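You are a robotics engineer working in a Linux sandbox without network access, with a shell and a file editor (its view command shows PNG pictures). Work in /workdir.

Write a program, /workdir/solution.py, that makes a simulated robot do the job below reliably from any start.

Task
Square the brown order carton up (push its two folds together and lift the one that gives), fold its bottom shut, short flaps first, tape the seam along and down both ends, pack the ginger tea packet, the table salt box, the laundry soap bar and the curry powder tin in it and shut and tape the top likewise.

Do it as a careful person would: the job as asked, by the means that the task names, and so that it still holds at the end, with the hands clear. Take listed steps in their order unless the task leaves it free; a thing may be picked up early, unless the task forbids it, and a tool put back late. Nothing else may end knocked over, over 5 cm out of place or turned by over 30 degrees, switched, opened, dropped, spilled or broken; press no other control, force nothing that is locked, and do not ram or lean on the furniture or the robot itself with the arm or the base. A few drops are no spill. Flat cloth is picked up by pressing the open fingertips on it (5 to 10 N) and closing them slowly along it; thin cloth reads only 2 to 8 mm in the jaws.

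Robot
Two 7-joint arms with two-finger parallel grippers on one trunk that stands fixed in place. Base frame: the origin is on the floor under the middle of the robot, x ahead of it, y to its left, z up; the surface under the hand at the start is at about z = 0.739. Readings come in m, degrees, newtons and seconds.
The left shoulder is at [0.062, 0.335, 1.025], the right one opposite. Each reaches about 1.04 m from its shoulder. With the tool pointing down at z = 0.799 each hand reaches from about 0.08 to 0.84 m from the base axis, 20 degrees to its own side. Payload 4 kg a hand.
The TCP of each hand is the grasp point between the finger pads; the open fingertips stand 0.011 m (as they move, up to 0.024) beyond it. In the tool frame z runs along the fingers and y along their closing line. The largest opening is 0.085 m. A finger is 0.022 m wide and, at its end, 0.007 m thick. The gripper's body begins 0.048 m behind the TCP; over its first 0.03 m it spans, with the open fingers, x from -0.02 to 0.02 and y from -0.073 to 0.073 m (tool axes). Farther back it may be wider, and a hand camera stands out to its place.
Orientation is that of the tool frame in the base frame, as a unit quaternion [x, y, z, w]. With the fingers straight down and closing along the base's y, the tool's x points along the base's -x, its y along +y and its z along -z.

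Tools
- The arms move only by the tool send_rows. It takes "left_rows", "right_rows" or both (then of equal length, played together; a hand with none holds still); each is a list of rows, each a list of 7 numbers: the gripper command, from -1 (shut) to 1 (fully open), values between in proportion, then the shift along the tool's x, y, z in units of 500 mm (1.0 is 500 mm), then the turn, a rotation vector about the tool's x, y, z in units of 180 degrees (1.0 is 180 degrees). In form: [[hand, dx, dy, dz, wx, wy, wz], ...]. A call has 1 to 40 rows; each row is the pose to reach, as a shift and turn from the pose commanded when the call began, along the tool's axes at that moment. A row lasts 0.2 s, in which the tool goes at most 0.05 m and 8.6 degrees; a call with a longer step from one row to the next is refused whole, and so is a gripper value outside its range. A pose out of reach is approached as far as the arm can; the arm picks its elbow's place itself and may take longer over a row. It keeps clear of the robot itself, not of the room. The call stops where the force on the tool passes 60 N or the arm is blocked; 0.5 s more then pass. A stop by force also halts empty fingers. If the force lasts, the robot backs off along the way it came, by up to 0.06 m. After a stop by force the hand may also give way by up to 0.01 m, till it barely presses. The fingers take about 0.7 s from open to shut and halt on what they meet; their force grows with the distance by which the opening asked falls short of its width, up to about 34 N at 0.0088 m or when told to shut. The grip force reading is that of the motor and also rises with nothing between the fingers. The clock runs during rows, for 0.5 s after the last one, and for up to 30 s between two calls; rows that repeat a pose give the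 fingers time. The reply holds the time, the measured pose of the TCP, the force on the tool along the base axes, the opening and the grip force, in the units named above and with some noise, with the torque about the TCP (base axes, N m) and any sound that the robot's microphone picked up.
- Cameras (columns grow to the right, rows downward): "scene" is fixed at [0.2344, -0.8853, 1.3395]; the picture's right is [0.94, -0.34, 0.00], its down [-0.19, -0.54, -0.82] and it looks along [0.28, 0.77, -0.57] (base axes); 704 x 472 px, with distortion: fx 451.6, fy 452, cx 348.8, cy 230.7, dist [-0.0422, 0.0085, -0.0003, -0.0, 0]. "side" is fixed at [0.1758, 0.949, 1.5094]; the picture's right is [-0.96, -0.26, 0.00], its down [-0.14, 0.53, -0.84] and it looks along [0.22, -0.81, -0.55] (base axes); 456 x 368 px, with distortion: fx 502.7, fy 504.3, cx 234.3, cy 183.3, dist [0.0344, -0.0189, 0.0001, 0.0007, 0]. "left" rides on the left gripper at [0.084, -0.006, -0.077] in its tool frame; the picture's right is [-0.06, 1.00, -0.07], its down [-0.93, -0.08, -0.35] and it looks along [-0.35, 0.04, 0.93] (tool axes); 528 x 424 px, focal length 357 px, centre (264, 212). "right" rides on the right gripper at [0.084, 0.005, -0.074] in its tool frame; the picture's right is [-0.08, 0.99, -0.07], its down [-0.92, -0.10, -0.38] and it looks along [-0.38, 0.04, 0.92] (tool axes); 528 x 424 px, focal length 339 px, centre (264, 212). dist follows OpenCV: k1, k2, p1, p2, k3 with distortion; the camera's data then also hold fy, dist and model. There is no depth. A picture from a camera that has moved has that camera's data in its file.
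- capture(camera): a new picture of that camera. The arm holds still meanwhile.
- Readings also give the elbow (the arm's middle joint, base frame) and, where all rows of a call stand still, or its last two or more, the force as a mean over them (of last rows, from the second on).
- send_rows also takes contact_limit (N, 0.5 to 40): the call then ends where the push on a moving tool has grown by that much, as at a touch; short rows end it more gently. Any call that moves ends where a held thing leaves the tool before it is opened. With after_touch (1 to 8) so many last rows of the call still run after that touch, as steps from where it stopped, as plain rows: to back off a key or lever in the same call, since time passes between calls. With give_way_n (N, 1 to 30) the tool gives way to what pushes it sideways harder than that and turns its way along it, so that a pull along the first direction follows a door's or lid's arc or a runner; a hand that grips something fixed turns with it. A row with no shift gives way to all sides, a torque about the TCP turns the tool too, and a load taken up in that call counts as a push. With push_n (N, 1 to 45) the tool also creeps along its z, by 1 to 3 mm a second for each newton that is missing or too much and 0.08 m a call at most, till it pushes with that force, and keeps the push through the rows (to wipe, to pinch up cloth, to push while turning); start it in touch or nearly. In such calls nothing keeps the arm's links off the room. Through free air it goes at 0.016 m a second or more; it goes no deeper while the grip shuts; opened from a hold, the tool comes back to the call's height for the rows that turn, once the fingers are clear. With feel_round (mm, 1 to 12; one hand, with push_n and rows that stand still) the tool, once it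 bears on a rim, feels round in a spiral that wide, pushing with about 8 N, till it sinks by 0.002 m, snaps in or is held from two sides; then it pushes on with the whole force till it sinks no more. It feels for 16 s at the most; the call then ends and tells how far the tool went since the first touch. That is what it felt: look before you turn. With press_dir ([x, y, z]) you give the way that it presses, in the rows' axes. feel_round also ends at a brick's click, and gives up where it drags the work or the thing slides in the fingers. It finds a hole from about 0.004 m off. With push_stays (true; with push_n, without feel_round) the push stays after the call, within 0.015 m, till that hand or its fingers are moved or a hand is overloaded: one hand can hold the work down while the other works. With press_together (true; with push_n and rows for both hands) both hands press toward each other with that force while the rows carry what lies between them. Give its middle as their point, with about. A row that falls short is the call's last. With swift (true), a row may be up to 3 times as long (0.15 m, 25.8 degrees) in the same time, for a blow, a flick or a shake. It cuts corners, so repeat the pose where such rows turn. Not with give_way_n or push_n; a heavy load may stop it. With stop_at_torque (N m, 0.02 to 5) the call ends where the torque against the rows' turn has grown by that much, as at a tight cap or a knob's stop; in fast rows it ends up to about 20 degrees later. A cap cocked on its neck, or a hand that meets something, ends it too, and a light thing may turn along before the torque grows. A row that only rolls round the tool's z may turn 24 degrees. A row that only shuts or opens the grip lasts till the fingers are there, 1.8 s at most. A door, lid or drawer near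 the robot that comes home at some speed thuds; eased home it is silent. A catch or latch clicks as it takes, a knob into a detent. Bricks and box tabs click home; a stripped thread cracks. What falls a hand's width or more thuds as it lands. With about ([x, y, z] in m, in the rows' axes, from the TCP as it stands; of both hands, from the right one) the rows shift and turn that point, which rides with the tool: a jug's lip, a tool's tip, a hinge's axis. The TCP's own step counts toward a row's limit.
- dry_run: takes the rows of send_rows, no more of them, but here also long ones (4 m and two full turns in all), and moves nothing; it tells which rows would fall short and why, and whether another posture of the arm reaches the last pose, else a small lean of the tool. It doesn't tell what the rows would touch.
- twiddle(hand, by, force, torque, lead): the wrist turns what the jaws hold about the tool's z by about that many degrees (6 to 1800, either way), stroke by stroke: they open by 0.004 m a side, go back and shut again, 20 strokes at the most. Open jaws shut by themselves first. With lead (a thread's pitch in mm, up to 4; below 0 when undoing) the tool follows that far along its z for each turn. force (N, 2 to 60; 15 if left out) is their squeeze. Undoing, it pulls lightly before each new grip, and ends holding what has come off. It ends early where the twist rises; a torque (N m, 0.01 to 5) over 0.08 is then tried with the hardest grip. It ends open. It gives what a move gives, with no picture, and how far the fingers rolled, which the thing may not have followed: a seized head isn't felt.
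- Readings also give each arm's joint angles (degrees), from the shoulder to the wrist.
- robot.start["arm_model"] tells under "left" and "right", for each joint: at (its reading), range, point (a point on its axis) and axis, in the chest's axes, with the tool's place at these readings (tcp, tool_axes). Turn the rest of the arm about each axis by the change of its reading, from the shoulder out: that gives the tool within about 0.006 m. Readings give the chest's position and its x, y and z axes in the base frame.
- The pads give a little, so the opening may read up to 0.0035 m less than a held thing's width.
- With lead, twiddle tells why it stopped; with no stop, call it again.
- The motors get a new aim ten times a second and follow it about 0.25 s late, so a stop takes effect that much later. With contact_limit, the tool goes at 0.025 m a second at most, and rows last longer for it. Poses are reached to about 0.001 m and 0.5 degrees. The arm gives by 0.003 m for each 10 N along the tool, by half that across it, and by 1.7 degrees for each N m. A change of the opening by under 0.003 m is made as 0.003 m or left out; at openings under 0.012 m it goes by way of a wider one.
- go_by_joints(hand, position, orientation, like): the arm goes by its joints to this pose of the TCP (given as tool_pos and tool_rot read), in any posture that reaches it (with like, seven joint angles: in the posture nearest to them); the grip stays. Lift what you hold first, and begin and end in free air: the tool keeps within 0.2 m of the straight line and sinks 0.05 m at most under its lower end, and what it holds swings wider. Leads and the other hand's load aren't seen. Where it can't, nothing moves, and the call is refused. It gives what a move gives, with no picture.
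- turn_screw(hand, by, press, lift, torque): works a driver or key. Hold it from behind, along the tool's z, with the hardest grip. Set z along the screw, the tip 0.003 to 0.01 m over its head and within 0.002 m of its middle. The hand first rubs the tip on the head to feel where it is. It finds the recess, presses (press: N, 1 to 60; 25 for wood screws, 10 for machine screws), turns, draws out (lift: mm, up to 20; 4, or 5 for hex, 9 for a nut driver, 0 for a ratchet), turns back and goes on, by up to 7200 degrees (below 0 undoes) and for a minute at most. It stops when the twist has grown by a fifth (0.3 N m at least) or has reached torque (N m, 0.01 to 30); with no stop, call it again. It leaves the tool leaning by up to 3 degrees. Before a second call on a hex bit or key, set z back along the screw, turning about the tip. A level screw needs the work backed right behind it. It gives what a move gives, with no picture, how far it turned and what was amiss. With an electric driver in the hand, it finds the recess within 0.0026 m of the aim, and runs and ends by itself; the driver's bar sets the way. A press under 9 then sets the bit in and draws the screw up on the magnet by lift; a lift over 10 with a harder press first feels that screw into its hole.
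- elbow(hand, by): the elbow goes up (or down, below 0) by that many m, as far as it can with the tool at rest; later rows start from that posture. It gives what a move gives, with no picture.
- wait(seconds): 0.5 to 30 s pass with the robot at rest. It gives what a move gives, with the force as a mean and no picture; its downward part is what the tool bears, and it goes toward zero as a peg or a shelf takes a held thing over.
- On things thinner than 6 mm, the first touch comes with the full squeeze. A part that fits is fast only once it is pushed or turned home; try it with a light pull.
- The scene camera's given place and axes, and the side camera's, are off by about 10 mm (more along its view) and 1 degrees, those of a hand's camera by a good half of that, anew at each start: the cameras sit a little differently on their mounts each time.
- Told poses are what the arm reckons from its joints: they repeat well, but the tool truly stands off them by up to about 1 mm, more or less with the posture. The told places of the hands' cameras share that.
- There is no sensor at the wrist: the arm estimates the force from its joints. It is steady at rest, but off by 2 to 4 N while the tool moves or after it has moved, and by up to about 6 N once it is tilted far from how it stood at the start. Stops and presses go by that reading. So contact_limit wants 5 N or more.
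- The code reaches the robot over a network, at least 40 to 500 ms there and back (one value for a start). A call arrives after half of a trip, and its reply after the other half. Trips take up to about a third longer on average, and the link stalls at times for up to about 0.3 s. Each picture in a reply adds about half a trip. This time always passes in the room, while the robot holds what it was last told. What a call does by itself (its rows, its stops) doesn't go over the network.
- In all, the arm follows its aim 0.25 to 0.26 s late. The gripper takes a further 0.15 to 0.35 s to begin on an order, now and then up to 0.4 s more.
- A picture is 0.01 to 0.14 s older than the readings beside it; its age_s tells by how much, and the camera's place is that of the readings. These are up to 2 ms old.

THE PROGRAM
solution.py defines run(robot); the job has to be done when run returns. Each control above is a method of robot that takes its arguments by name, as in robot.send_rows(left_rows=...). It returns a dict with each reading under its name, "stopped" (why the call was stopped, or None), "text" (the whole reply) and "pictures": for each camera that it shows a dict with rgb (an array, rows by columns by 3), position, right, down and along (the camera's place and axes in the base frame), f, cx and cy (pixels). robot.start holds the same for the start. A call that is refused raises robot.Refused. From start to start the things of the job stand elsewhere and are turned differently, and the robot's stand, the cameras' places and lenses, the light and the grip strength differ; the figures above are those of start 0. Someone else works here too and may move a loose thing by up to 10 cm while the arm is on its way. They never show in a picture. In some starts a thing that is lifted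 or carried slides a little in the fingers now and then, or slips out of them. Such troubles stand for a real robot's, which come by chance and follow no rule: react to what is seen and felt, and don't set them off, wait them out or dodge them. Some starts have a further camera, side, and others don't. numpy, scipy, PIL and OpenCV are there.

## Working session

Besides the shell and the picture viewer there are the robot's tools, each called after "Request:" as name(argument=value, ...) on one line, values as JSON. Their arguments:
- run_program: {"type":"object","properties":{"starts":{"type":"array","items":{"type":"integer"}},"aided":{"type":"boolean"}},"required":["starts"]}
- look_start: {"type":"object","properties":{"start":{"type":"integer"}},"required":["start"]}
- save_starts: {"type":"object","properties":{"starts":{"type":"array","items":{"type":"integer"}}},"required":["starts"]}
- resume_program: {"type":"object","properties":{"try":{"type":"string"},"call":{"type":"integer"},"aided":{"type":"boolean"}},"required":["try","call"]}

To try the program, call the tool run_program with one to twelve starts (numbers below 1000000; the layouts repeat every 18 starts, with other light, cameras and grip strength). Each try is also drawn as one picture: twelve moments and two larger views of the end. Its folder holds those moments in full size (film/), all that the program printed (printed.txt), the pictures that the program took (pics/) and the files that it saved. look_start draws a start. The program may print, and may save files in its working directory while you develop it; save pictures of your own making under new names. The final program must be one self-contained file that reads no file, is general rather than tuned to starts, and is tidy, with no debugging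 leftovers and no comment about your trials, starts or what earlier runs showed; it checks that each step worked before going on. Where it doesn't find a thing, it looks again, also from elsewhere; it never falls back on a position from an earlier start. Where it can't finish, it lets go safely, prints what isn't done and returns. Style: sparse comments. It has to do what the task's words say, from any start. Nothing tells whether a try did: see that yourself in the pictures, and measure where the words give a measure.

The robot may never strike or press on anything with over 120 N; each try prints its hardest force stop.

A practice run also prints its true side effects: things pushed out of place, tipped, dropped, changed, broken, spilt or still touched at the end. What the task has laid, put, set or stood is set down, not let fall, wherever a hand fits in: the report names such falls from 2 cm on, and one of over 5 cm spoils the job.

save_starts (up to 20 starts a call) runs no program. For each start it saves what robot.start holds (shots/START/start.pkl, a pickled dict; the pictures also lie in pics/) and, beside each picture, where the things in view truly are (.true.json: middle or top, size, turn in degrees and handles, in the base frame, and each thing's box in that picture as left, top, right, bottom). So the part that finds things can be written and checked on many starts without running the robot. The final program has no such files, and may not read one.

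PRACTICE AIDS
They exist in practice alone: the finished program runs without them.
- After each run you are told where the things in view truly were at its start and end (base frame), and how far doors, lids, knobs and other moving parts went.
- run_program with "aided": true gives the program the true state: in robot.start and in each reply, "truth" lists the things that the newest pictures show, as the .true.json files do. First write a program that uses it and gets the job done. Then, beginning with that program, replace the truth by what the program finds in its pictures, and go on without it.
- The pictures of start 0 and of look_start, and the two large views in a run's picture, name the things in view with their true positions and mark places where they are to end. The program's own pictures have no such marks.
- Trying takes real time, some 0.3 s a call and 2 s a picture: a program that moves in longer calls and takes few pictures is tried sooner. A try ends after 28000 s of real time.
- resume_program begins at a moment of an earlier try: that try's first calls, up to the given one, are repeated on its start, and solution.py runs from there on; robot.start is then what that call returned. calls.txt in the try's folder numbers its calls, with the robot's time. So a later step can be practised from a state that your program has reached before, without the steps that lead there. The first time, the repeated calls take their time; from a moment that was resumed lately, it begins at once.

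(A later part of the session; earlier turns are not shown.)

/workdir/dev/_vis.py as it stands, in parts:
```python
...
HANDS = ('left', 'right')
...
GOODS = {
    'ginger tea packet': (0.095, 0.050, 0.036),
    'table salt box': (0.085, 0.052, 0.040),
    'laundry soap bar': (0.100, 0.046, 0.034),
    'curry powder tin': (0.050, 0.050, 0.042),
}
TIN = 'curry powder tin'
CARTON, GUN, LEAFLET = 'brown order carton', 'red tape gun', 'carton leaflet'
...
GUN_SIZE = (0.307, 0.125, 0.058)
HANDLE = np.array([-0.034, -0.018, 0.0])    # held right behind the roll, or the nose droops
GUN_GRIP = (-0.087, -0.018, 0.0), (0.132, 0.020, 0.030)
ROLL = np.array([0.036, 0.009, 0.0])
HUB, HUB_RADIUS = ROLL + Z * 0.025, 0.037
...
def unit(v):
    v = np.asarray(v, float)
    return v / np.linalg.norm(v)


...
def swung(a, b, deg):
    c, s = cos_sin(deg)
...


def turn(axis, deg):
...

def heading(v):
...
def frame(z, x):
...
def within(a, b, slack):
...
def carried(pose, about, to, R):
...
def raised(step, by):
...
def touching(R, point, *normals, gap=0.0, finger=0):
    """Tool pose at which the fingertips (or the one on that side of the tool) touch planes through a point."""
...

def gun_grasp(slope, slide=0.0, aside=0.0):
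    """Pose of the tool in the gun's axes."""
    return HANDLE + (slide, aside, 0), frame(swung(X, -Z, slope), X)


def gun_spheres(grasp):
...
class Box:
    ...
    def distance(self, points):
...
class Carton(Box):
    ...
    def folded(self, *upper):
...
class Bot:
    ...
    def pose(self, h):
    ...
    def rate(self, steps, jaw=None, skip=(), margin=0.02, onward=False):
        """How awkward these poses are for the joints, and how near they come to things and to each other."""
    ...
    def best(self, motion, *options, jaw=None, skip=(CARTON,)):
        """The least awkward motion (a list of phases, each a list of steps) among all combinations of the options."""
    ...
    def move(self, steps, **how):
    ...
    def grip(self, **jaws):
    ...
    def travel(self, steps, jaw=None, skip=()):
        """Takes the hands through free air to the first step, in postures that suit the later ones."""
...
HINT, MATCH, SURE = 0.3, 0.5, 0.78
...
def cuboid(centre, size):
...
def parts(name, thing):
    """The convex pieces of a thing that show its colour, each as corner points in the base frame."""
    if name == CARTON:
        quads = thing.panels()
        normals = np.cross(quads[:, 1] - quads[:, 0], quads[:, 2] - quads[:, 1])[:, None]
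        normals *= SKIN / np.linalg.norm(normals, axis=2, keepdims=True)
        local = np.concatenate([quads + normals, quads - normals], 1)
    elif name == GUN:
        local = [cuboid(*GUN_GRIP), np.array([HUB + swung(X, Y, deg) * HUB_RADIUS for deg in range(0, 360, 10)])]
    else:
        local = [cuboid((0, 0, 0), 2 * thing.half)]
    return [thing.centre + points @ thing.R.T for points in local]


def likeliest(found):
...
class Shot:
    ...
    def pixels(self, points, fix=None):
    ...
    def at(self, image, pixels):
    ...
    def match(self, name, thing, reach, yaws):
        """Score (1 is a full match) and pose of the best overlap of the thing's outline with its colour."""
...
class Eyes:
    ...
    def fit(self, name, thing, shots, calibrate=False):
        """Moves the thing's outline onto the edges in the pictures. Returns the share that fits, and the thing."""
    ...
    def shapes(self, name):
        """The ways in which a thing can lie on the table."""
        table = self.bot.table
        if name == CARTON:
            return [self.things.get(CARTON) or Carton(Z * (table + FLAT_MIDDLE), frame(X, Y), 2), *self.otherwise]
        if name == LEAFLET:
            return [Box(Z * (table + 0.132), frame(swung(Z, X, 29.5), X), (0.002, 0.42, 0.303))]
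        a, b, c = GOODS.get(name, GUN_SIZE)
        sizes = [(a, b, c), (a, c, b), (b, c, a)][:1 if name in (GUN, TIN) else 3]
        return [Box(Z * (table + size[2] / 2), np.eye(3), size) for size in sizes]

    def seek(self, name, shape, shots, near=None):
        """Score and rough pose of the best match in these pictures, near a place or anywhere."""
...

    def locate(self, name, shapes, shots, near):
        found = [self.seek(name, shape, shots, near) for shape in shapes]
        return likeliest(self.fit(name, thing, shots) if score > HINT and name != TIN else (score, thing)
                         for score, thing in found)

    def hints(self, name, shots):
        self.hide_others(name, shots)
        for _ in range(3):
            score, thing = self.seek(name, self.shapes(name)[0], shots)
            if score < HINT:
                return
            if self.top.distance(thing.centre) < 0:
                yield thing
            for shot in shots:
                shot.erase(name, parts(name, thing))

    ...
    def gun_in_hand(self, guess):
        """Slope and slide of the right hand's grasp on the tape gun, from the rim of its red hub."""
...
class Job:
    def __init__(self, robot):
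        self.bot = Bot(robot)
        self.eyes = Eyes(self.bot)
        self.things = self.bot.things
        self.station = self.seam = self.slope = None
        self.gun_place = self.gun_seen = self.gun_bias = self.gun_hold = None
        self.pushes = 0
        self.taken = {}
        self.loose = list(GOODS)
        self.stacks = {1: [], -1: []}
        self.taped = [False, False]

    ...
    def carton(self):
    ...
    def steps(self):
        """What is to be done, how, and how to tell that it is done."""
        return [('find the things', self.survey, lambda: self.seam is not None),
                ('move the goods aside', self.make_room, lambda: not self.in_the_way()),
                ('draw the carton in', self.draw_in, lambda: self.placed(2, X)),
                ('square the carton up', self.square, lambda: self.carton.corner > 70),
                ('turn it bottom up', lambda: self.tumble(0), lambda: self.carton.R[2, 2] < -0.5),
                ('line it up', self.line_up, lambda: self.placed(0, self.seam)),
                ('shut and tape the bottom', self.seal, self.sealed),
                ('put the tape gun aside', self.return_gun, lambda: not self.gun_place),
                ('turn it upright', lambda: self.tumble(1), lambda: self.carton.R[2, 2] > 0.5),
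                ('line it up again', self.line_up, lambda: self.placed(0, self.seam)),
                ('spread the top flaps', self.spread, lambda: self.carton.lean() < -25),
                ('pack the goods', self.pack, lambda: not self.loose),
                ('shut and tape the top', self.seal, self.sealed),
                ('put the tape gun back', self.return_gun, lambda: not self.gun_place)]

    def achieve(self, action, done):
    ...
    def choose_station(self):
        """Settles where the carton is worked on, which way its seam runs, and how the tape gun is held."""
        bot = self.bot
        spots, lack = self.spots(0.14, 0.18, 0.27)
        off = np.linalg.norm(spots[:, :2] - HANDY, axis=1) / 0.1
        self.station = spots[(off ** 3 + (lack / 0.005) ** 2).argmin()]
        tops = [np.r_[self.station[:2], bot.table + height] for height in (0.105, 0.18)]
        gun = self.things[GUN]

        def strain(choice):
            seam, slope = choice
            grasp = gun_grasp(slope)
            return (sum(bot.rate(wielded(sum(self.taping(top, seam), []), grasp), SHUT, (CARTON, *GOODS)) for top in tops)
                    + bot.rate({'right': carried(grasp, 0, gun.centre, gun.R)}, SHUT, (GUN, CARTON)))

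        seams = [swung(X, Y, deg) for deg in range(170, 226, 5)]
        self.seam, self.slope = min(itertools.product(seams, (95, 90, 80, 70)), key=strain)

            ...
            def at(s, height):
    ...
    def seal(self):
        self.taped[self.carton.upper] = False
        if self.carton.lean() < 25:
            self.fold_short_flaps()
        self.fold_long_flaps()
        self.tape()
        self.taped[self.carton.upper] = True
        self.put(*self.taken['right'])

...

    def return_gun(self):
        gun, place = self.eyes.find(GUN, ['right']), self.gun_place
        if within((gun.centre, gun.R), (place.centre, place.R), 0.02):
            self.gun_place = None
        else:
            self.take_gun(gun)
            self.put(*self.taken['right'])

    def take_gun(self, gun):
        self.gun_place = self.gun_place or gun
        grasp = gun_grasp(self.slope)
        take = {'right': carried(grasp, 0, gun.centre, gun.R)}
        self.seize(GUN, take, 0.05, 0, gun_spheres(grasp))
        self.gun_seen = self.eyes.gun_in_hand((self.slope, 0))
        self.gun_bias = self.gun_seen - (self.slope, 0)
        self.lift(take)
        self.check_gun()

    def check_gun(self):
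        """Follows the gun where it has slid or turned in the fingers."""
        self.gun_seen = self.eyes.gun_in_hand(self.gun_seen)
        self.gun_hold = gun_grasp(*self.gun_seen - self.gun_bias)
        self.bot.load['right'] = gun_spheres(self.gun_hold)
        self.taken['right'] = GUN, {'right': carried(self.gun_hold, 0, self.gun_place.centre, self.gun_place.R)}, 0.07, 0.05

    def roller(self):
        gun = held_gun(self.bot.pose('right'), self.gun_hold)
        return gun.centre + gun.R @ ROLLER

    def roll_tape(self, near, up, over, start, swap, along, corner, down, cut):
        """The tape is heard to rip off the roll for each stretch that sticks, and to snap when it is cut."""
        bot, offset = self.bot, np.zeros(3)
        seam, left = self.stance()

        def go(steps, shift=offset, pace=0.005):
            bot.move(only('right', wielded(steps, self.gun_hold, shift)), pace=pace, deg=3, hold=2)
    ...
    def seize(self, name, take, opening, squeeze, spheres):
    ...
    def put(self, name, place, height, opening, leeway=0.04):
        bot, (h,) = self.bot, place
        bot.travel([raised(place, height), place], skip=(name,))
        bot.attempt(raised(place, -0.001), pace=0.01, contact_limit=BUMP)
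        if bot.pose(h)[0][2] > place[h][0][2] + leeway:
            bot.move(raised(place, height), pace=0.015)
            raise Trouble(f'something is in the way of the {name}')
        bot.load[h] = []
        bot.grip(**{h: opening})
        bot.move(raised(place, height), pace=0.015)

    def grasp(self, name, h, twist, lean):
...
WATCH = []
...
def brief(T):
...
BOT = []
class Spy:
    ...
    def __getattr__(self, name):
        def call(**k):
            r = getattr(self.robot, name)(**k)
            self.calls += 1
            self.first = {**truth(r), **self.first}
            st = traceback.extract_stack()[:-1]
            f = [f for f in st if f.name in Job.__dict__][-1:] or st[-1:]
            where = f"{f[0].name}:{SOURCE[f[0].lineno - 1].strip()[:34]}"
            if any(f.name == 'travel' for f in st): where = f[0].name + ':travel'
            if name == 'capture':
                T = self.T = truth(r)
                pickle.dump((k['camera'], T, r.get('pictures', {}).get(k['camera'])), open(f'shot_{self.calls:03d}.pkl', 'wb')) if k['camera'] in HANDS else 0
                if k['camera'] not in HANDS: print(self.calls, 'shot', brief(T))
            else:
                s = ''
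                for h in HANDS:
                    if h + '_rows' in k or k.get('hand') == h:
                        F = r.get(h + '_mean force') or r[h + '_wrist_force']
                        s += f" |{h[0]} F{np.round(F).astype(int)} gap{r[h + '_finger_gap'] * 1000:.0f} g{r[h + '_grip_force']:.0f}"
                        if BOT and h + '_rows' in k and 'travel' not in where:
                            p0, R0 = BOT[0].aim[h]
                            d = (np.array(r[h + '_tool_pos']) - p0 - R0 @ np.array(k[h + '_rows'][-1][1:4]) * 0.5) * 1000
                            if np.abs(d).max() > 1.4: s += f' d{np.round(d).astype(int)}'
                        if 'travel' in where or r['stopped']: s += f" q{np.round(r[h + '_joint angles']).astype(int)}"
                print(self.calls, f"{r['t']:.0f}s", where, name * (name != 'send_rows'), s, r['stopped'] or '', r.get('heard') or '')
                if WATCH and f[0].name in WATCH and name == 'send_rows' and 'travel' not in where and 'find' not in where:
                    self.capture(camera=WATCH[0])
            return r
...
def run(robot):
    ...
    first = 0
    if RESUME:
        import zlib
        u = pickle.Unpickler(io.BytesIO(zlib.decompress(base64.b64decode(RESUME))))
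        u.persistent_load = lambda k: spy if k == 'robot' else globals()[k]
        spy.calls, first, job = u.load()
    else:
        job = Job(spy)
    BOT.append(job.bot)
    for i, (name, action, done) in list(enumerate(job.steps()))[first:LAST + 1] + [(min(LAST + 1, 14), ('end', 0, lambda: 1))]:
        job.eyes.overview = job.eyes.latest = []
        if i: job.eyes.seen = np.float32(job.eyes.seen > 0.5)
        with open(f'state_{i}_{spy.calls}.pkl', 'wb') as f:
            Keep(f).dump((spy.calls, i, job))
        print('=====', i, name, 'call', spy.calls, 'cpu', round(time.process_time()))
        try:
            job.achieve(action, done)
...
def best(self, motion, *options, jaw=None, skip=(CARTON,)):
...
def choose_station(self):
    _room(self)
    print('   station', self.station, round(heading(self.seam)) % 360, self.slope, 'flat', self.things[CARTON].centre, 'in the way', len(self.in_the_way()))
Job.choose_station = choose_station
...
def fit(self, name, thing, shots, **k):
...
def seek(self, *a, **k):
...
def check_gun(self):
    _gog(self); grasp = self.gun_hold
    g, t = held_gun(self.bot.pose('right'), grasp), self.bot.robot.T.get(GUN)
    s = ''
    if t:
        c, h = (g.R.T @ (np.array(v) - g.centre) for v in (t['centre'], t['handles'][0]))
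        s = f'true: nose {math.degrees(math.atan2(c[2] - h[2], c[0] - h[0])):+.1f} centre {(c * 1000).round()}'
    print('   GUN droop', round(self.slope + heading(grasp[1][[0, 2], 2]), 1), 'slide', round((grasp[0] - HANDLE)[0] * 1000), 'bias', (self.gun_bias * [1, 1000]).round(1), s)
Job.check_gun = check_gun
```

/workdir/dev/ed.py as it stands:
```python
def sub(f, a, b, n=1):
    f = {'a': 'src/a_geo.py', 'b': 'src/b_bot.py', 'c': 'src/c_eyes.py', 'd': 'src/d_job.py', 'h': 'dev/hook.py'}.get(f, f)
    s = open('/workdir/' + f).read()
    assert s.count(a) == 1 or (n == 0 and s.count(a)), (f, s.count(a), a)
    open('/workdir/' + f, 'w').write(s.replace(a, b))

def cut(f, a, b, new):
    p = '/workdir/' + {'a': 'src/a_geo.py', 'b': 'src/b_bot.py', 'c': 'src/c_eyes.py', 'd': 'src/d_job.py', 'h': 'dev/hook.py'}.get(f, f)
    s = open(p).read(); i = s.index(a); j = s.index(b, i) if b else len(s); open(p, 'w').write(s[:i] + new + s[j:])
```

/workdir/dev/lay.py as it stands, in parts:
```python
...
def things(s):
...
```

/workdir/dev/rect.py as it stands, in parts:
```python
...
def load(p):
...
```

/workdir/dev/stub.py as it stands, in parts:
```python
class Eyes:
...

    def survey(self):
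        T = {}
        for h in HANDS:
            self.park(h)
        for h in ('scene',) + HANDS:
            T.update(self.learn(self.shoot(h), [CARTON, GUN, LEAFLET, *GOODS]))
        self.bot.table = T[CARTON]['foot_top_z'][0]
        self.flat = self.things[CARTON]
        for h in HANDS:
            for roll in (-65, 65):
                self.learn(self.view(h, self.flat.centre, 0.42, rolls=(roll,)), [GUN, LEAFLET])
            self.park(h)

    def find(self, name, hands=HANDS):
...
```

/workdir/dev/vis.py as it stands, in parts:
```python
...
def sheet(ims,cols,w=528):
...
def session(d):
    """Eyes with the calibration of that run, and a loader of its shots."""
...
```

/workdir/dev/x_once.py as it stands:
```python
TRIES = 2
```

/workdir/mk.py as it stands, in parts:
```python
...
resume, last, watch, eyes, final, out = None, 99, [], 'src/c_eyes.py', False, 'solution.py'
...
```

View /workdir/v/a.png

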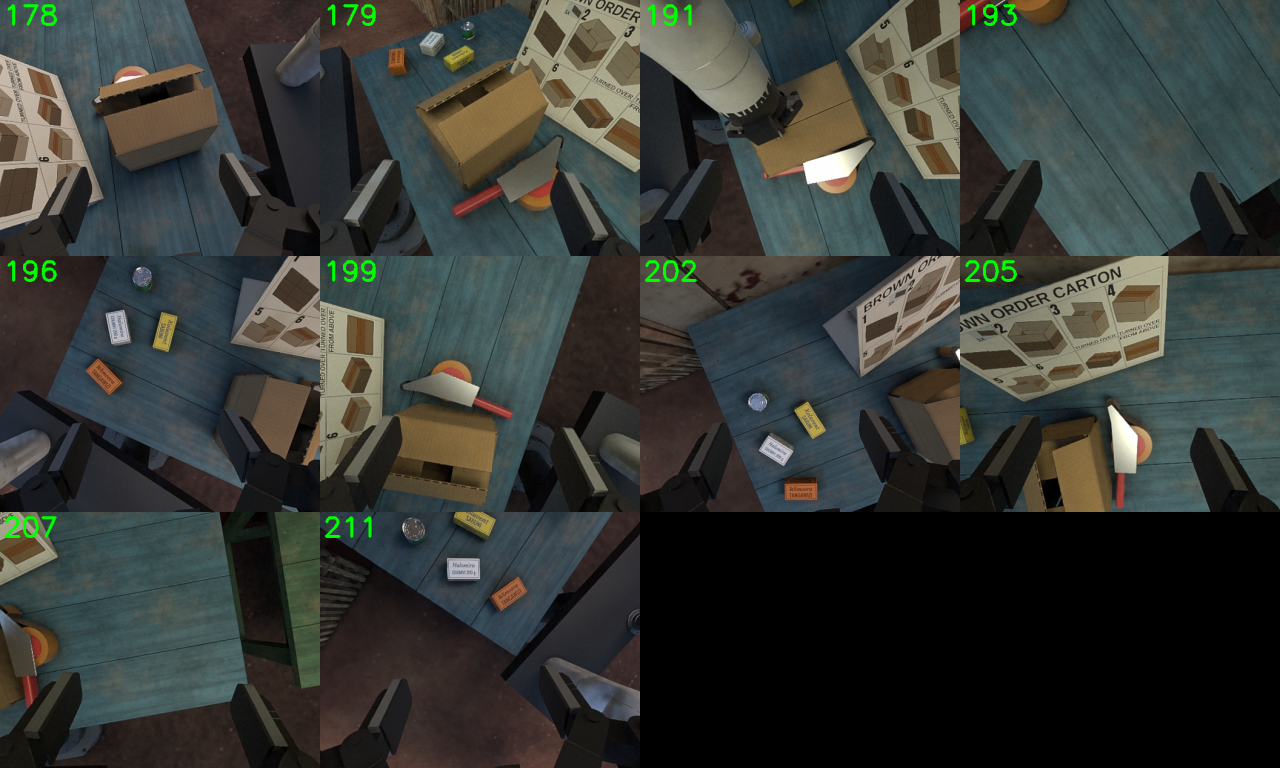

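```bash
cd /workdir
cat > /tmp/t13.py <<'EOF'
exec(open('/workdir/dev/vis.py').read())
e,shot,ns=session('064_start212'); ims=[]
for n in (199,205,179):
    s=shot(n); g=s.T[GUN]; c=np.array(g['centre']); R=turn(Z,4.5)@turn(Y,-3.6)@turn(X,180)
    xs,ys=np.arange(-170,171)*.001,np.arange(-75,76)*.001
    grid=c+(xs[None,:,None]*X+ys[:,None,None]*Y-Z*0.027)@R.T
    im=cv2.resize(np.uint8(s.at(s.rgb,s.pixels(grid)))[...,::-1],None,fx=1.25,fy=1.25)
    for v in range(-160,161,20): cv2.line(im,(int((v+170)*1.25),0),(int((v+170)*1.25),12 if v else 190),(0,255,0))
    for v in range(-60,61,20): cv2.line(im,(0,int((v+75)*1.25)),(12 if v else 430,int((v+75)*1.25)),(0,255,0))
    ims.append(im)
print(R.T@(g['handles'][0]-c))
sheet(ims,3,426)
EOF
python3 /tmp/t13.py
```

```text
Traceback (most recent call last):
  File "/tmp/t13.py", line 4, in <module>
    s=shot(n); g=s.T[GUN]; c=np.array(g['centre']); R=turn(Z,4.5)@turn(Y,-3.6)@turn(X,180)
                 ~~~^^^^^
KeyError: 'red tape gun'
```

View /workdir/v/a.png

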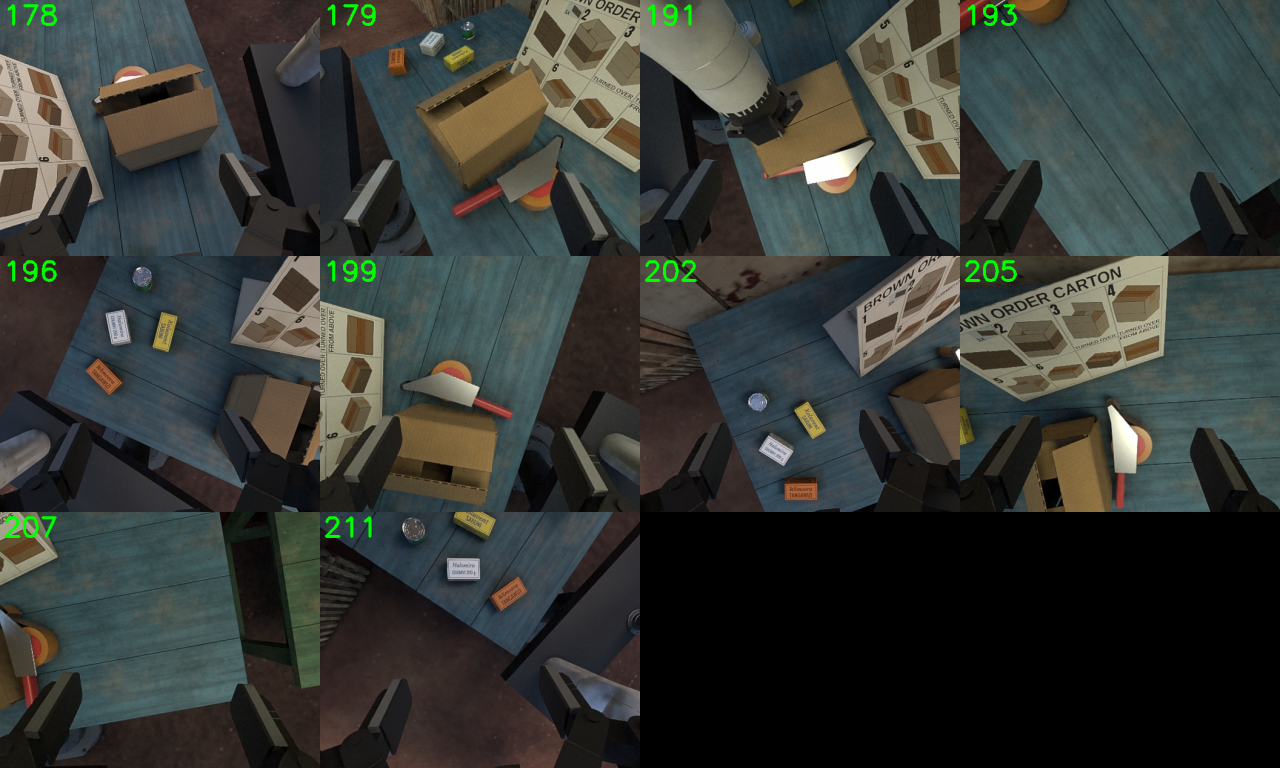

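```bash
cd /workdir && sed -i "s/g=s.T\[GUN\];/g={'centre':[0.527,-0.29,0.762],'handles':[[0.433,-0.279,0.756]]};/" /tmp/t13.py && python3 /tmp/t13.py
```

```text
[-0.093 -0.018  0.   ]
```

View /workdir/v/a.png

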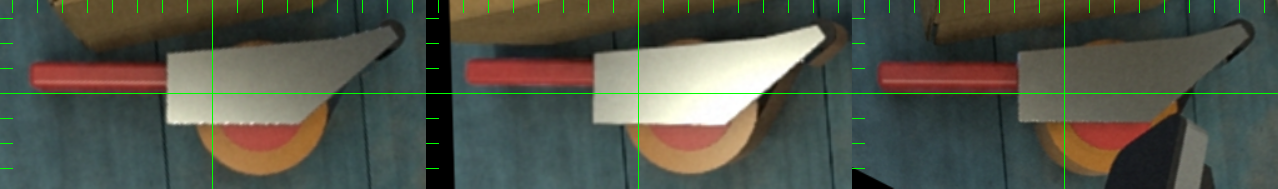

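```bash
cd /workdir && cat > /tmp/e4.py <<'EOF'
exec(open('dev/ed.py').read())
sub('c', """        local = [cuboid(*GUN_GRIP), np.array([HUB + swung(X, Y, deg) * HUB_RADIUS for deg in range(0, 360, 10)])]
""", """        local = grip, hub = cuboid(*GUN_GRIP), HUB + [swung(X, Y, deg) * HUB_RADIUS for deg in range(0, 360, 10)]
        if thing.R[2, 2] < -0.9:
            local = np.minimum(grip, (PLATE_CORNER[0], 1, 1)), np.maximum(hub * [1, 1, -1], (-1, PLATE_CORNER[1], -1))
""")
sub('a', "ROLL = np.array(", "BUTT, PLATE_CORNER = np.array([-0.125, -0.018, 0.0]), (-0.037, 0.024)\nROLL = np.array(")
sub('c', """        a, b, c = GOODS.get(name, GUN_SIZE)
        sizes = [(a, b, c), (a, c, b), (b, c, a)][:1 if name in (GUN, TIN) else 3]
""", """        if name == GUN:
            return [Box(Z * (table + GUN_SIZE[2] / 2), R, GUN_SIZE) for R in (np.eye(3), turn(Y, -4) @ turn(X, 180))]
        a, b, c = GOODS[name]
        sizes = [(a, b, c), (a, c, b), (b, c, a)][:1 if name == TIN else 3]
""")
sub('c', "score, thing = self.seek(name, self.shapes(name)[0], shots)", "score, thing = likeliest(self.seek(name, shape, shots) for shape in self.shapes(name)[:2])")
sub('a', '''def gun_grasp(slope, slide=0.0, aside=0.0):
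    """Pose of the tool in the gun's axes."""
    return HANDLE + (slide, aside, 0), frame(swung(X, -Z, slope), X)
''', '''def gun_grasp(slope, slide, aside=0.0):
    """Pose of the tool in the gun's axes."""
    return HANDLE + (slide, aside, 0), frame(swung(X, -Z, slope), X)
''')
sub('a', "GUN_GRIP = ", "GRASPS = (95, 0), (90, 0), (80, -0.003), (70, -0.007)    # slopes, and slides that keep the fingertips off the roll\nGUN_GRIP = ")
sub('d', """            seam, slope = choice
            grasp = gun_grasp(slope)
""", """            seam, grasp = choice[0], gun_grasp(*choice[1])
""")
sub('d', "self.seam, self.slope = min(itertools.product(seams, (95, 90, 80, 70)), key=strain)", "self.seam, self.gun_style = min(itertools.product(seams, GRASPS), key=strain)")
sub('d', "self.seam = self.slope = None", "self.seam = self.gun_style = None")
sub('d', "gun_grasp(self.slope)", "gun_grasp(*self.gun_style)")
sub('d', "gun_in_hand((self.slope, 0))", "gun_in_hand(self.gun_style)")
sub('d', "self.gun_seen - (self.slope, 0)", "self.gun_seen - self.gun_style")
sub('h', "% 360, self.slope,", "% 360, self.gun_style[0],")
sub('h', "round(self.slope + ", "round(self.gun_style[0] + ")
sub('h', "    BOT.append(job.bot)", "    if hasattr(job, 'slope'): job.gun_style = job.slope, dict(GRASPS)[job.slope]\n    BOT.append(job.bot)")
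cut('d', "    def return_gun(self):", "    def take_gun(", '''    def return_gun(self):
        gun, place = self.eyes.find(GUN, ['right']), self.gun_place
        if within((gun.centre, gun.R), (place.centre, place.R), 0.02):
            self.gun_place = None
        elif gun.R[2, 2] < 0 or self.bot.rate(self.on_gun(gun), skip=(GUN,)) > 2000:
            self.fetch_gun(gun)
        else:
            self.take_gun(gun)
            self.put(*self.taken['right'])

    def fetch_gun(self, gun):
        """Held by its butt, a fallen gun swings down in the fingers, and can be trailed onto either of its sides."""
        bot = self.bot

        def arc(lying, sweep, camera, lean, cant):
            butt, nose = lying.centre + lying.R @ BUTT, unit(lying.R[:, 0] * [1, 1, 0])
            return [{'right': (butt + nose * sweep + swung(-nose * sweep, Z * 0.25, 75 * s),
                               turn(nose, cant * (1 - s)) @ frame(swung(-Z, nose, lean + s * (45 - lean)), nose * camera))}
                    for s in np.linspace(0, 1, 9)]

        def motion(camera, lean, cant):
            up, down = arc(gun, 0.25, camera, lean, cant), arc(self.gun_place, 0.335, camera * gun.R[2, 2], 15, 0)[::-1]
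            return up + [raised(up[-1], 0.05)], [raised(down[0], 0.05)] + down

        up, down = bot.best(motion, (1, -1), (0, 25, 45), (0, 20, -20), jaw={'right': 0.05}, skip=(GUN,))
        self.seize(GUN, up[0], 0.05, 0, [(0, 0, 0.16, 0.085), (0, 0, 0.25, 0.06)])
        bot.move(up, pace=0.015)
        bot.travel(down, skip=(GUN,))
        bot.move(down, pace=0.012, hold=2)
        self.let_go(down[-1], 0.07, 0.05)

    def on_gun(self, gun):
        return {'right': carried(gun_grasp(*self.gun_style), 0, gun.centre, gun.R)}

''')
sub('d', """        grasp = gun_grasp(*self.gun_style)
        take = {'right': carried(grasp, 0, gun.centre, gun.R)}
        self.seize(GUN, take, 0.05, 0, gun_spheres(grasp))
""", """        take = self.on_gun(gun)
        self.seize(GUN, take, 0.05, 0, gun_spheres(gun_grasp(*self.gun_style)))
""")
sub('d', """        bot.load[h] = []
        bot.grip(**{h: opening})
        bot.move(raised(place, height), pace=0.015)
""", """        self.let_go(place, height, opening)

    def let_go(self, place, height, opening):
        bot, (h,) = self.bot, place
        bot.load[h] = []
        bot.grip(**{h: opening})
        bot.move(raised(place, height), pace=0.015)
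""")
sub('d', """        self.taped[self.carton.upper] = False
""", """        self.taped[self.carton.upper] = False
        self.achieve(self.return_gun, self.gun_is_back)
""")
sub('d', "self.return_gun, lambda: not self.gun_place),", "self.return_gun, self.gun_is_back),")
sub('d', "self.return_gun, lambda: not self.gun_place)]", "self.return_gun, self.gun_is_back)]")
sub('d', "    def survey(self):", "    def gun_is_back(self):\n        return self.gun_place is None\n\n    def survey(self):")
EOF
python3 /tmp/e4.py; grep -n "slope" dev/fake.py dev/stub.py; cat > /tmp/t14.py <<'EOF'
exec(open('/workdir/dev/vis.py').read())
e,shot,ns=session('064_start212')
for n in (199,205,179,191,40):
    s=shot(n); out=[]
    for sh in e.shapes(GUN):
        sc,t=e.seek(GUN,sh,[s]); f,t=e.fit(GUN,t,[s]); out.append(f'{sc:.2f} {f:.2f} {t.centre} {heading(t.R[:,0]):.0f}')
    print(n,*out)
EOF
python3 /tmp/t14.py; ls runs/064_start212/state*
```

```text
199 0.14 0.31 [ 0.44  -0.273  0.763] 151 0.69 0.94 [ 0.53  -0.29   0.763] 5
205 0.26 0.88 [ 0.318 -0.306  0.763] -176 0.53 0.89 [ 0.532 -0.29   0.763] 5
179 0.19 0.27 [ 0.444 -0.28   0.763] 157 0.76 0.95 [ 0.529 -0.289  0.763] 5
191 0.08 0.00 [ 0.958 -0.173  0.763] -96 0.17 0.74 [ 0.53  -0.288  0.763] 4
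runs/064_start212/state_0_0.pkl
runs/064_start212/state_1_52.pkl
runs/064_start212/state_2_80.pkl
runs/064_start212/state_3_90.pkl
runs/064_start212/state_4_115.pkl
runs/064_start212/state_5_128.pkl
runs/064_start212/state_6_139.pklTraceback (most recent call last):
  File "/tmp/t14.py", line 4, in <module>
    s=shot(n); out=[]
  File "<string>", line 34, in shot
FileNotFoundError: [Errno 2] No such file or directory: '/workdir/runs/064_start212/shot_040.pkl'
```

```bash
cd /workdir && python3 - <<'EOF'
import re,glob
n=0
for f in sorted(glob.glob('/workdir/runs/0[56]*/log.txt')):
    if int(f.split('/')[-2][:3])<57: continue
    for l in open(f):
        m=re.match(r'\s+find (\d+) ((?:s-?\d+ )+)((?:f\d+ )+)[a-z]{2}',l)
        if m:
            fs=[int(x[1:]) for x in m[3].split()]; ss=[int(x[1:]) for x in m[2].split() if int(x[1:])>30][-len(fs):]; n+=1
            if max(range(len(fs)),key=lambda i:fs[i])!=max(range(len(fs)),key=lambda i:fs[i]+ss[i]/2): print(f[14:26],l[:150])
print(n)
exec(open('dev/ed.py').read())
cut('c', "    def locate(", "    def hints(", '''    def locate(self, name, shapes, shots, near):
        rough = [self.seek(name, shape, shots, near) for shape in shapes]
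        fine = [self.fit(name, thing, shots) if score > HINT and name != TIN else (score, thing) for score, thing in rough]
        return fine[np.argmax([a[0] / 2 + b[0] for a, b in zip(rough, fine)])]

''')
EOF
cat > dev/x_fix.py <<'EOF'

_steps = Job.steps
def steps(self):
    bot = self.bot
    bot.robot.calls = 179
    bot.last = bot.robot.start
    bot.aim = {h: bot.pose(h) for h in HANDS}
    self.gun_place = self.things[GUN]
    self.things[CARTON] = self.carton.folded(90, 50)
    return _steps(self)
Job.steps = steps
EOF
sed -i 's/= 179/= 177/' dev/x_fix.py; ./mk.py -r 64_212:6 -l 7 -w scene,fetch_gun dev/x_fix.py dev/x_once.py
```

```text
061_start206    find 232 s92 s86 f93 f95 brown orde err [ 0.5 -1.1 -0.5] dy0.4 corner 87.3 folds [90. 90.  0.  0.] | fbf:90 rbf:90 bbf:90 lbf:90 rw:88 [0.481, -0.0
061_start208    find 232 s90 s84 f98 f99 brown orde err [ 0.8  0.5 -0.4] dy-0.1 corner 89.0 folds [90. 90.  0.  0.] | fbf:90 bbf:90 rbf:90 lbf:90 rw:90 [0.481, -0.
061_start208    find 298 s91 s87 f96 f97 brown orde err [ 1.3  1.3 -0.4] dy-0.5 corner 88.8 folds [90. 90.  0.  0.] | fbf:90 bbf:90 rbf:90 lbf:90 rw:90 [0.482, -0.
061_start209    find 145 s79 s64 f74 f76 brown orde err [ 1.2  0.6 -0.7] dy0.5 corner 89.3 folds [2. 1. 0. 0.] | rw:90 [0.48, -0.065, 0.875] y-165.0 t90 moved [1. 
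061_start209    find 215 s89 s84 f87 f89 brown orde err [ 2.   1.1 -0.7] dy0.4 corner 87.1 folds [90. 90.  0.  0.] | fbf:90 bbf:90 rbf:90 lbf:90 rw:87 [0.485, -0.0
062_start209    find 409 s92 s86 f87 f90 brown orde err [ 1.5 -0.3 -2.2] dy-0.6 corner 88.0 folds [90. 90. 90. 90.] | ftf:90 btf:90 ltf:90 rtf:90 rw:88 lbf:90 bbf:
063_start210    find 227 s91 s85 f91 f93 brown orde err [-0.4  1.  -1.2] dy0.4 corner 89.1 folds [90. 90.  0.  0.] | fbf:90 bbf:90 rbf:90 lbf:90 rw:90 [0.465, 0.00
063_start214    find 170 s76 s59 f87 f89 brown orde err [ 1.   0.9 -0.4] dy0.9 corner 89.0 folds [2. 1. 0. 0.] | rw:90 [0.48, -0.066, 0.857] y-165.0 t90 moved [1. 
063_start214    find 263 s90 s86 f92 f94 brown orde err [ 0.8  1.3 -0.4] dy-0.1 corner 88.7 folds [90. 90.  0.  0.] | fbf:90 rbf:90 bbf:90 lbf:90 rw:90 [0.481, -0.
064_start216    find 170 s82 s59 f81 f83 brown orde err [ 0.7  0.8 -0.6] dy0.2 corner 89.7 folds [2. 1. 0. 0.] | rw:90 [0.469, -0.066, 0.865] y-165.0 t90 moved [-0
064_start221    find 161 s83 s85 f89 f89 brown orde err [ 0.8  0.4 -0.9] dy0.2 corner 89.3 folds [1. 1. 0. 0.] | rw:90 [0.402, -0.052, 0.857] y-150.0 t90 moved [1.
064_start223    find 436 s91 s84 f93 f96 brown orde err [ 0.6  0.2 -2.7] dy-0.1 corner 89.3 folds [90. 90. 90. 90.] | ftf:90 btf:90 ltf:90 rtf:90 rw:89 fbf:90 lbf:
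064_start228    find 218 s92 s87 f95 f96 brown orde err [ 0.1 -0.2 -1.1] dy-0.2 corner 89.9 folds [90. 90.  0.  0.] | fbf:90 bbf:90 rbf:90 lbf:90 rw:90 [0.474, 0.0
680
resume /workdir/runs/064_start212/state_6_139.pkl
```

Request:
resume_program(try="064_start212", call=177, aided=true)

```text
start 212: the program ran to its end; ended at 727 s after 84 calls; force stops 0; side effects: none; picture: runs/065_start212/film.png
truly, at the start (base frame, m): brown order carton middle [0.524, -0.171, 0.737], turned -125.0 degrees; ginger tea packet middle [0.353, 0.266, 0.753], turned -102.0 degrees; brown order carton inside top [0.488, -0.146, 0.814], turned -125.0 degrees; table salt box middle [0.385, 0.049, 0.755], turned -117.0 degrees; laundry soap bar middle [0.555, 0.195, 0.752], turned -160.0 degrees; curry powder tin middle [0.498, 0.088, 0.756], turned 49.0 degrees; brown order carton left wall middle [0.541, -0.147, 0.743], turned to 2.0 degrees (shut 90.0, open 0.0); brown order carton back wall middle [0.438, -0.294, 0.746], turned to 178.0 degrees (shut 90.0, open 0.0); brown order carton left top flap middle [0.611, -0.196, 0.743], turned to 0.0 degrees (shut 90.0, open 0.0); brown order carton left bottom flap middle [0.472, -0.098, 0.743], turned to 0.0 degrees (shut 90.0, open 0.0); brown order carton front top flap middle [0.597, -0.222, 0.737], turned to 0.0 degrees (shut 90.0, open 0.0); brown order carton front bottom flap middle [0.451, -0.12, 0.737], turned to 0.0 degrees (shut 90.0, open 0.0); brown order carton back top flap middle [0.51, -0.345, 0.746], turned to 0.0 degrees (shut 90.0, open 0.0); brown order carton back bottom flap middle [0.365, -0.243, 0.746], turned to 0.0 degrees (shut 90.0, open 0.0); brown order carton right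 wall middle [0.42, -0.319, 0.739], turned to 2.0 degrees (shut 90.0, open 0.0); brown order carton right top flap middle [0.49, -0.367, 0.739], turned to -0.0 degrees (shut 90.0, open 0.0)
truly, at the end (base frame, m): brown order carton middle [0.479, -0.066, 0.862], turned -167.0 degrees; ginger tea packet middle [0.353, 0.266, 0.753], turned -102.0 degrees; brown order carton inside top [0.496, -0.141, 0.906], turned -167.0 degrees; table salt box middle [0.491, 0.31, 0.755], turned -135.0 degrees; laundry soap bar middle [0.555, 0.195, 0.752], turned -160.0 degrees; curry powder tin middle [0.64, 0.329, 0.756], turned 49.0 degrees; brown order carton front bottom flap middle [0.486, -0.095, 0.936], turned to 50.9 degrees (shut 90.0, open 0.0); brown order carton back bottom flap middle [0.506, -0.188, 0.936], turned to 50.7 degrees (shut 90.0, open 0.0); brown order carton right bottom flap middle [0.429, -0.156, 0.91], turned to 87.0 degrees (shut 90.0, open 0.0); brown order carton left bottom flap middle [0.563, -0.126, 0.91], turned to 87.0 degrees (shut 90.0, open 0.0); brown order carton back wall middle [0.513, -0.216, 0.862], turned to 90.1 degrees (shut 90.0, open 0.0); brown order carton right wall middle [0.392, -0.165, 0.862], turned to 89.9 degrees (shut 90.0, open 0.0); brown order carton left wall middle [0.6, -0.118, 0.862], turned to 89.9 degrees (shut 90.0, open 0.0); brown order carton back top flap middle [0.513, -0.216, 0.773], turned to 0.9 degrees (shut 90.0, open 0.0); red tape gun middle [0.527, -0.29, 0.762], turned 4.0 degrees; brown order carton right top flap middle [0.392, -0.165, 0.777], turned to -0.0 degrees (shut 90.0, open 0.0)
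truly, parts that move: brown order carton left wall turns from 90 (shut) to 0 (open) degrees: 2 at the start, 2 to 132.2 on the way, 89.9 at the end; brown order carton back wall turns from 90 (shut) to 0 (open) degrees: 178 at the start, 47.8 to 178 on the way, 90.1 at the end; brown order carton left top flap turns from 90 (shut) to 0 (open) degrees: 0 at the start, 0 to 0 on the way, -0 at the end; brown order carton left bottom flap turns from 90 (shut) to 0 (open) degrees: 0 at the start, -0.3 to 94.6 on the way, 87 at the end; brown order carton front top flap turns from 90 (shut) to 0 (open) degrees: 0 at the start, -3.5 to 1 on the way, -0.6 at the end; brown order carton front bottom flap turns from 90 (shut) to 0 (open) degrees: 0 at the start, 0 to 90.6 on the way, 50.9 at the end; brown order carton back top flap turns from 90 (shut) to 0 (open) degrees: 0 at the start, -0.3 to 4.3 on the way, 0.9 at the end; brown order carton back bottom flap turns from 90 (shut) to 0 (open) degrees: 0 at the start, 0 to 90.3 on the way, 50.7 at the end
reached 6 shut and tape the bottom setbacks 6
```

```bash
cd /workdir && grep -v "travel" runs/065_start212/log.txt | sed -E 's/ +/ /g; s/the force on the tool.*/CONTACT/; s/\| [a-z]+:.*moved/moved/' | cut -c1-190 | head -24
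```

```text
===== 6 shut and tape the bottom call 177 cpu 1
 find 187 s-23 s-3 s9 s10 s14 s70 s10 s66 f94 red tape g err [3.3 0.3 1.5] dy0.9 moved [-76. 294.] 179
 best fetch_gun motion [(179681, (1, 25, 20))] rS5364q4=149@1/20,r1-order-24@4/20
 !! way seize 5187 rS2815q4=145@14/15,r14-order-2@14/15
 confirm 189 red tape g f87/2
190 514s seize:bot.move(take, pace=0.015, contact |r F[-3 0 0] gap50 g0 d[ 2 0 53] 
Setback: the right hand fell short
191 517s withdraw:bot.attempt({h: (p + (Z - R[:, 2]) |r F[-1 -2 -2] gap50 g0 
 !! way park 745 rS281q4=140@0/18
 find 199 s82 f92 brown orde err [ 0.7 0.3 -1.3] dy0.2 corner 89.5 folds [90. 52. 0. 0.] moved [-2. -1.] 2
 find 201 s9 s66 f94 red tape g err [3.2 0.6 1.5] dy0.8 moved [-0. 0.] 0
 best fetch_gun motion [(176806, (1, 25, 20))] rS5417q4=149@1/20,r1-order-22@4/20
 !! way seize 5898 rS2869q4=145@12/13,r14-order-3@12/13
 confirm 203 red tape g f85/3
204 558s seize:bot.move(take, pace=0.015, contact |r F[0 0 0] gap50 g0 d[ 4 0 52] 
Setback: the right hand fell short
205 560s withdraw:bot.attempt({h: (p + (Z - R[:, 2]) |r F[-1 -1 -1] gap50 g0 
 !! way park 1480 rS360q4=140@0/20,r14-order7@2/20
 find 213 s83 f93 brown orde err [ 1. 0. -1.3] dy-0.1 corner 89.6 folds [90. 51. 0. 0.] moved [0. 1.] 0
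Setback: trying again did not help
 find 219 s82 f93 brown orde err [ 0.8 0.4 -1.3] dy-0.0 corner 89.7 folds [90. 52. 0. 0.] moved [-0. 0.] 0
 find 222 s9 s67 f94 red tape g err [3.4 0.7 1.5] dy0.8 moved [0. 0.] 0
 best fetch_gun motion [(158358, (1, 25, 20))] rS5379q4=149@1/20,r1-order-21@4/20
 !! way seize 4694 rS2833q4=145@12/13,r14-order-2@12/13
```

```bash
cd /workdir && cat > /tmp/e5.py <<'EOF'
exec(open('dev/ed.py').read())
cut('d', "    def return_gun(self):", "    def take_gun(", '''    def return_gun(self):
        gun, place = self.eyes.find(GUN, ['right']), self.gun_place
        handle = gun.centre + [BUTT, HANDLE] @ gun.R.T
        if within((gun.centre, gun.R), (place.centre, place.R), 0.02):
            self.gun_place = None
        elif min(self.things[name].distance(handle).min() for name in (CARTON, LEAFLET)) < 0.075:
            self.drag_gun(gun)
        elif gun.R[2, 2] < 0:
            self.flip_gun(gun)
        else:
            self.take_gun(gun)
            self.put(*self.taken['right'])

    def on_butt(self, gun, camera, lean, cant=0, shift=0):
        nose = unit(gun.R[:, 0] * [1, 1, 0])
        R = turn(nose, cant) @ frame(swung(-Z, nose, lean), nose * camera)
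        return {'right': touching(R, np.r_[(gun.centre + gun.R @ BUTT)[:2], self.bot.table + 0.005] + shift, Z, gap=0.045)}

    def drag_gun(self, gun):
        """Slides a fallen gun out to where a hand fits over it."""
        home = (self.gun_place.centre - gun.centre) * [1, 1, 0]
        home *= min(1, 0.15 / np.linalg.norm(home))
        (take, leave), = self.bot.best(lambda *style: [[self.on_butt(gun, *style, shift) for shift in (0, home)]],
                                       (1, -1), (0, 20, 40, -20), (0, 18, -18, 35, -35), jaw={'right': 0.045}, skip=(GUN,))
        self.seize(GUN, take, 0.045, 0, [])
        self.bot.move(leave, pace=0.01)
        self.let_go(leave, 0.07, 0.045)

    def flip_gun(self, gun):
        """Lifted by its butt, a gun that fell on its roll swings down in the fingers and is trailed onto its plate."""
        bot = self.bot

        def arc(lying, sweep, camera, lean):
            ahead = lying.R[:, 0] * [sweep, sweep, 0]
            return [self.on_butt(lying, camera, lean * s, 0, ahead + swung(-ahead, Z * 0.25, 75 * s))
                    for s in np.linspace(0, 1, 9)]

        def motion(camera, lean):
            up, down = arc(gun, 0.25, camera, lean), arc(self.gun_place, 0.335, -camera, 45)[::-1]
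            return up + [raised(up[-1], 0.06)], [raised(down[0], 0.06)] + down

        up, down = bot.best(motion, (1, -1), (45, 30), jaw={'right': 0.045}, skip=(GUN,))
        self.seize(GUN, up[0], 0.045, 0, [(0, 0, 0.17, 0.085), (0, 0, 0.25, 0.05)])
        bot.move(up, pace=0.015)
        bot.travel(down, skip=(GUN,))
        bot.move(down, pace=0.012, hold=2)
        self.let_go(down[-1], 0.07, 0.045)

''')
sub('d', """        take = self.on_gun(gun)
        self.seize(GUN, take, 0.05, 0, gun_spheres(gun_grasp(*self.gun_style)))
""", """        grasp = gun_grasp(*self.gun_style)
        take = {'right': carried(grasp, 0, gun.centre, gun.R)}
        self.seize(GUN, take, 0.05, 0, gun_spheres(grasp))
""")
sub('h', "if k['camera'] not in HANDS: print(self.calls, 'shot', brief(T))", "if k['camera'] not in HANDS: print(self.calls, 'shot', brief(T) if 'flip_gun' not in WATCH else [T.get(GUN, {}).get(k) for k in ('centre', 'yaw', 'tilt')])")
EOF
python3 /tmp/e5.py; cat dev/x_once.py; ./mk.py -r 64_212:6 -l 7 -w scene,flip_gun,drag_gun dev/x_fix.py dev/x_once.py
```

```text
TRIES = 2
resume /workdir/runs/064_start212/state_6_139.pkl
```

Request:
resume_program(try="064_start212", call=177, aided=true)

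```text
start 212: the program ran to its end; ended at 787 s after 123 calls; force stops 0; side effects: none; picture: runs/066_start212/film.png
truly, at the start (base frame, m): brown order carton middle [0.524, -0.171, 0.737], turned -125.0 degrees; ginger tea packet middle [0.353, 0.266, 0.753], turned -102.0 degrees; brown order carton inside top [0.488, -0.146, 0.814], turned -125.0 degrees; table salt box middle [0.385, 0.049, 0.755], turned -117.0 degrees; laundry soap bar middle [0.555, 0.195, 0.752], turned -160.0 degrees; curry powder tin middle [0.498, 0.088, 0.756], turned 49.0 degrees; brown order carton left wall middle [0.541, -0.147, 0.743], turned to 2.0 degrees (shut 90.0, open 0.0); brown order carton back wall middle [0.438, -0.294, 0.746], turned to 178.0 degrees (shut 90.0, open 0.0); brown order carton left top flap middle [0.611, -0.196, 0.743], turned to 0.0 degrees (shut 90.0, open 0.0); brown order carton left bottom flap middle [0.472, -0.098, 0.743], turned to 0.0 degrees (shut 90.0, open 0.0); brown order carton front top flap middle [0.597, -0.222, 0.737], turned to 0.0 degrees (shut 90.0, open 0.0); brown order carton front bottom flap middle [0.451, -0.12, 0.737], turned to 0.0 degrees (shut 90.0, open 0.0); brown order carton back top flap middle [0.51, -0.345, 0.746], turned to 0.0 degrees (shut 90.0, open 0.0); brown order carton back bottom flap middle [0.365, -0.243, 0.746], turned to 0.0 degrees (shut 90.0, open 0.0); brown order carton right wall middle [0.42, -0.319, 0.739], turned to 2.0 degrees (shut 90.0, open 0.0); brown order carton right top flap middle [0.49, -0.367, 0.739], turned to -0.0 degrees (shut 90.0, open 0.0)
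truly, at the end (base frame, m): brown order carton middle [0.477, -0.069, 0.862], turned -164.0 degrees; ginger tea packet middle [0.353, 0.266, 0.753], turned -102.0 degrees; brown order carton inside top [0.499, -0.142, 0.906], turned -164.0 degrees; table salt box middle [0.491, 0.31, 0.755], turned -135.0 degrees; laundry soap bar middle [0.555, 0.195, 0.752], turned -160.0 degrees; curry powder tin middle [0.64, 0.329, 0.756], turned 49.0 degrees; brown order carton front bottom flap middle [0.488, -0.105, 0.912], turned to 90.3 degrees (shut 90.0, open 0.0); brown order carton right bottom flap middle [0.432, -0.162, 0.908], turned to 90.0 degrees (shut 90.0, open 0.0); brown order carton back bottom flap middle [0.509, -0.18, 0.912], turned to 90.2 degrees (shut 90.0, open 0.0); brown order carton left bottom flap middle [0.564, -0.123, 0.908], turned to 90.0 degrees (shut 90.0, open 0.0); brown order carton back wall middle [0.519, -0.217, 0.862], turned to 90.4 degrees (shut 90.0, open 0.0); brown order carton right wall middle [0.396, -0.172, 0.862], turned to 89.6 degrees (shut 90.0, open 0.0); brown order carton left wall middle [0.601, -0.113, 0.862], turned to 89.6 degrees (shut 90.0, open 0.0); brown order carton right top flap middle [0.396, -0.172, 0.777], turned to -0.0 degrees (shut 90.0, open 0.0); brown order carton back top flap middle [0.519, -0.216, 0.773], turned to 0.8 degrees (shut 90.0, open 0.0); brown order carton front top flap middle [0.478, -0.07, 0.773], turned to 1.6 degrees (shut 90.0, open 0.0)
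truly, parts that move: brown order carton left wall turns from 90 (shut) to 0 (open) degrees: 2 at the start, 2 to 89.8 on the way, 89.6 at the end; brown order carton back wall turns from 90 (shut) to 0 (open) degrees: 178 at the start, 90.2 to 178 on the way, 90.4 at the end; brown order carton left top flap turns from 90 (shut) to 0 (open) degrees: 0 at the start, 0 to 0 on the way, -0 at the end; brown order carton left bottom flap turns from 90 (shut) to 0 (open) degrees: 0 at the start, 0 to 90 on the way, 90 at the end; brown order carton front top flap turns from 90 (shut) to 0 (open) degrees: 0 at the start, -3.8 to 1.6 on the way, 1.6 at the end; brown order carton front bottom flap turns from 90 (shut) to 0 (open) degrees: 0 at the start, 0 to 90.3 on the way, 90.3 at the end; brown order carton back top flap turns from 90 (shut) to 0 (open) degrees: 0 at the start, 0 to 6.8 on the way, 0.8 at the end; brown order carton back bottom flap turns from 90 (shut) to 0 (open) degrees: 0 at the start, 0 to 90.3 on the way, 90.2 at the end
reached 8 end setbacks 0
```

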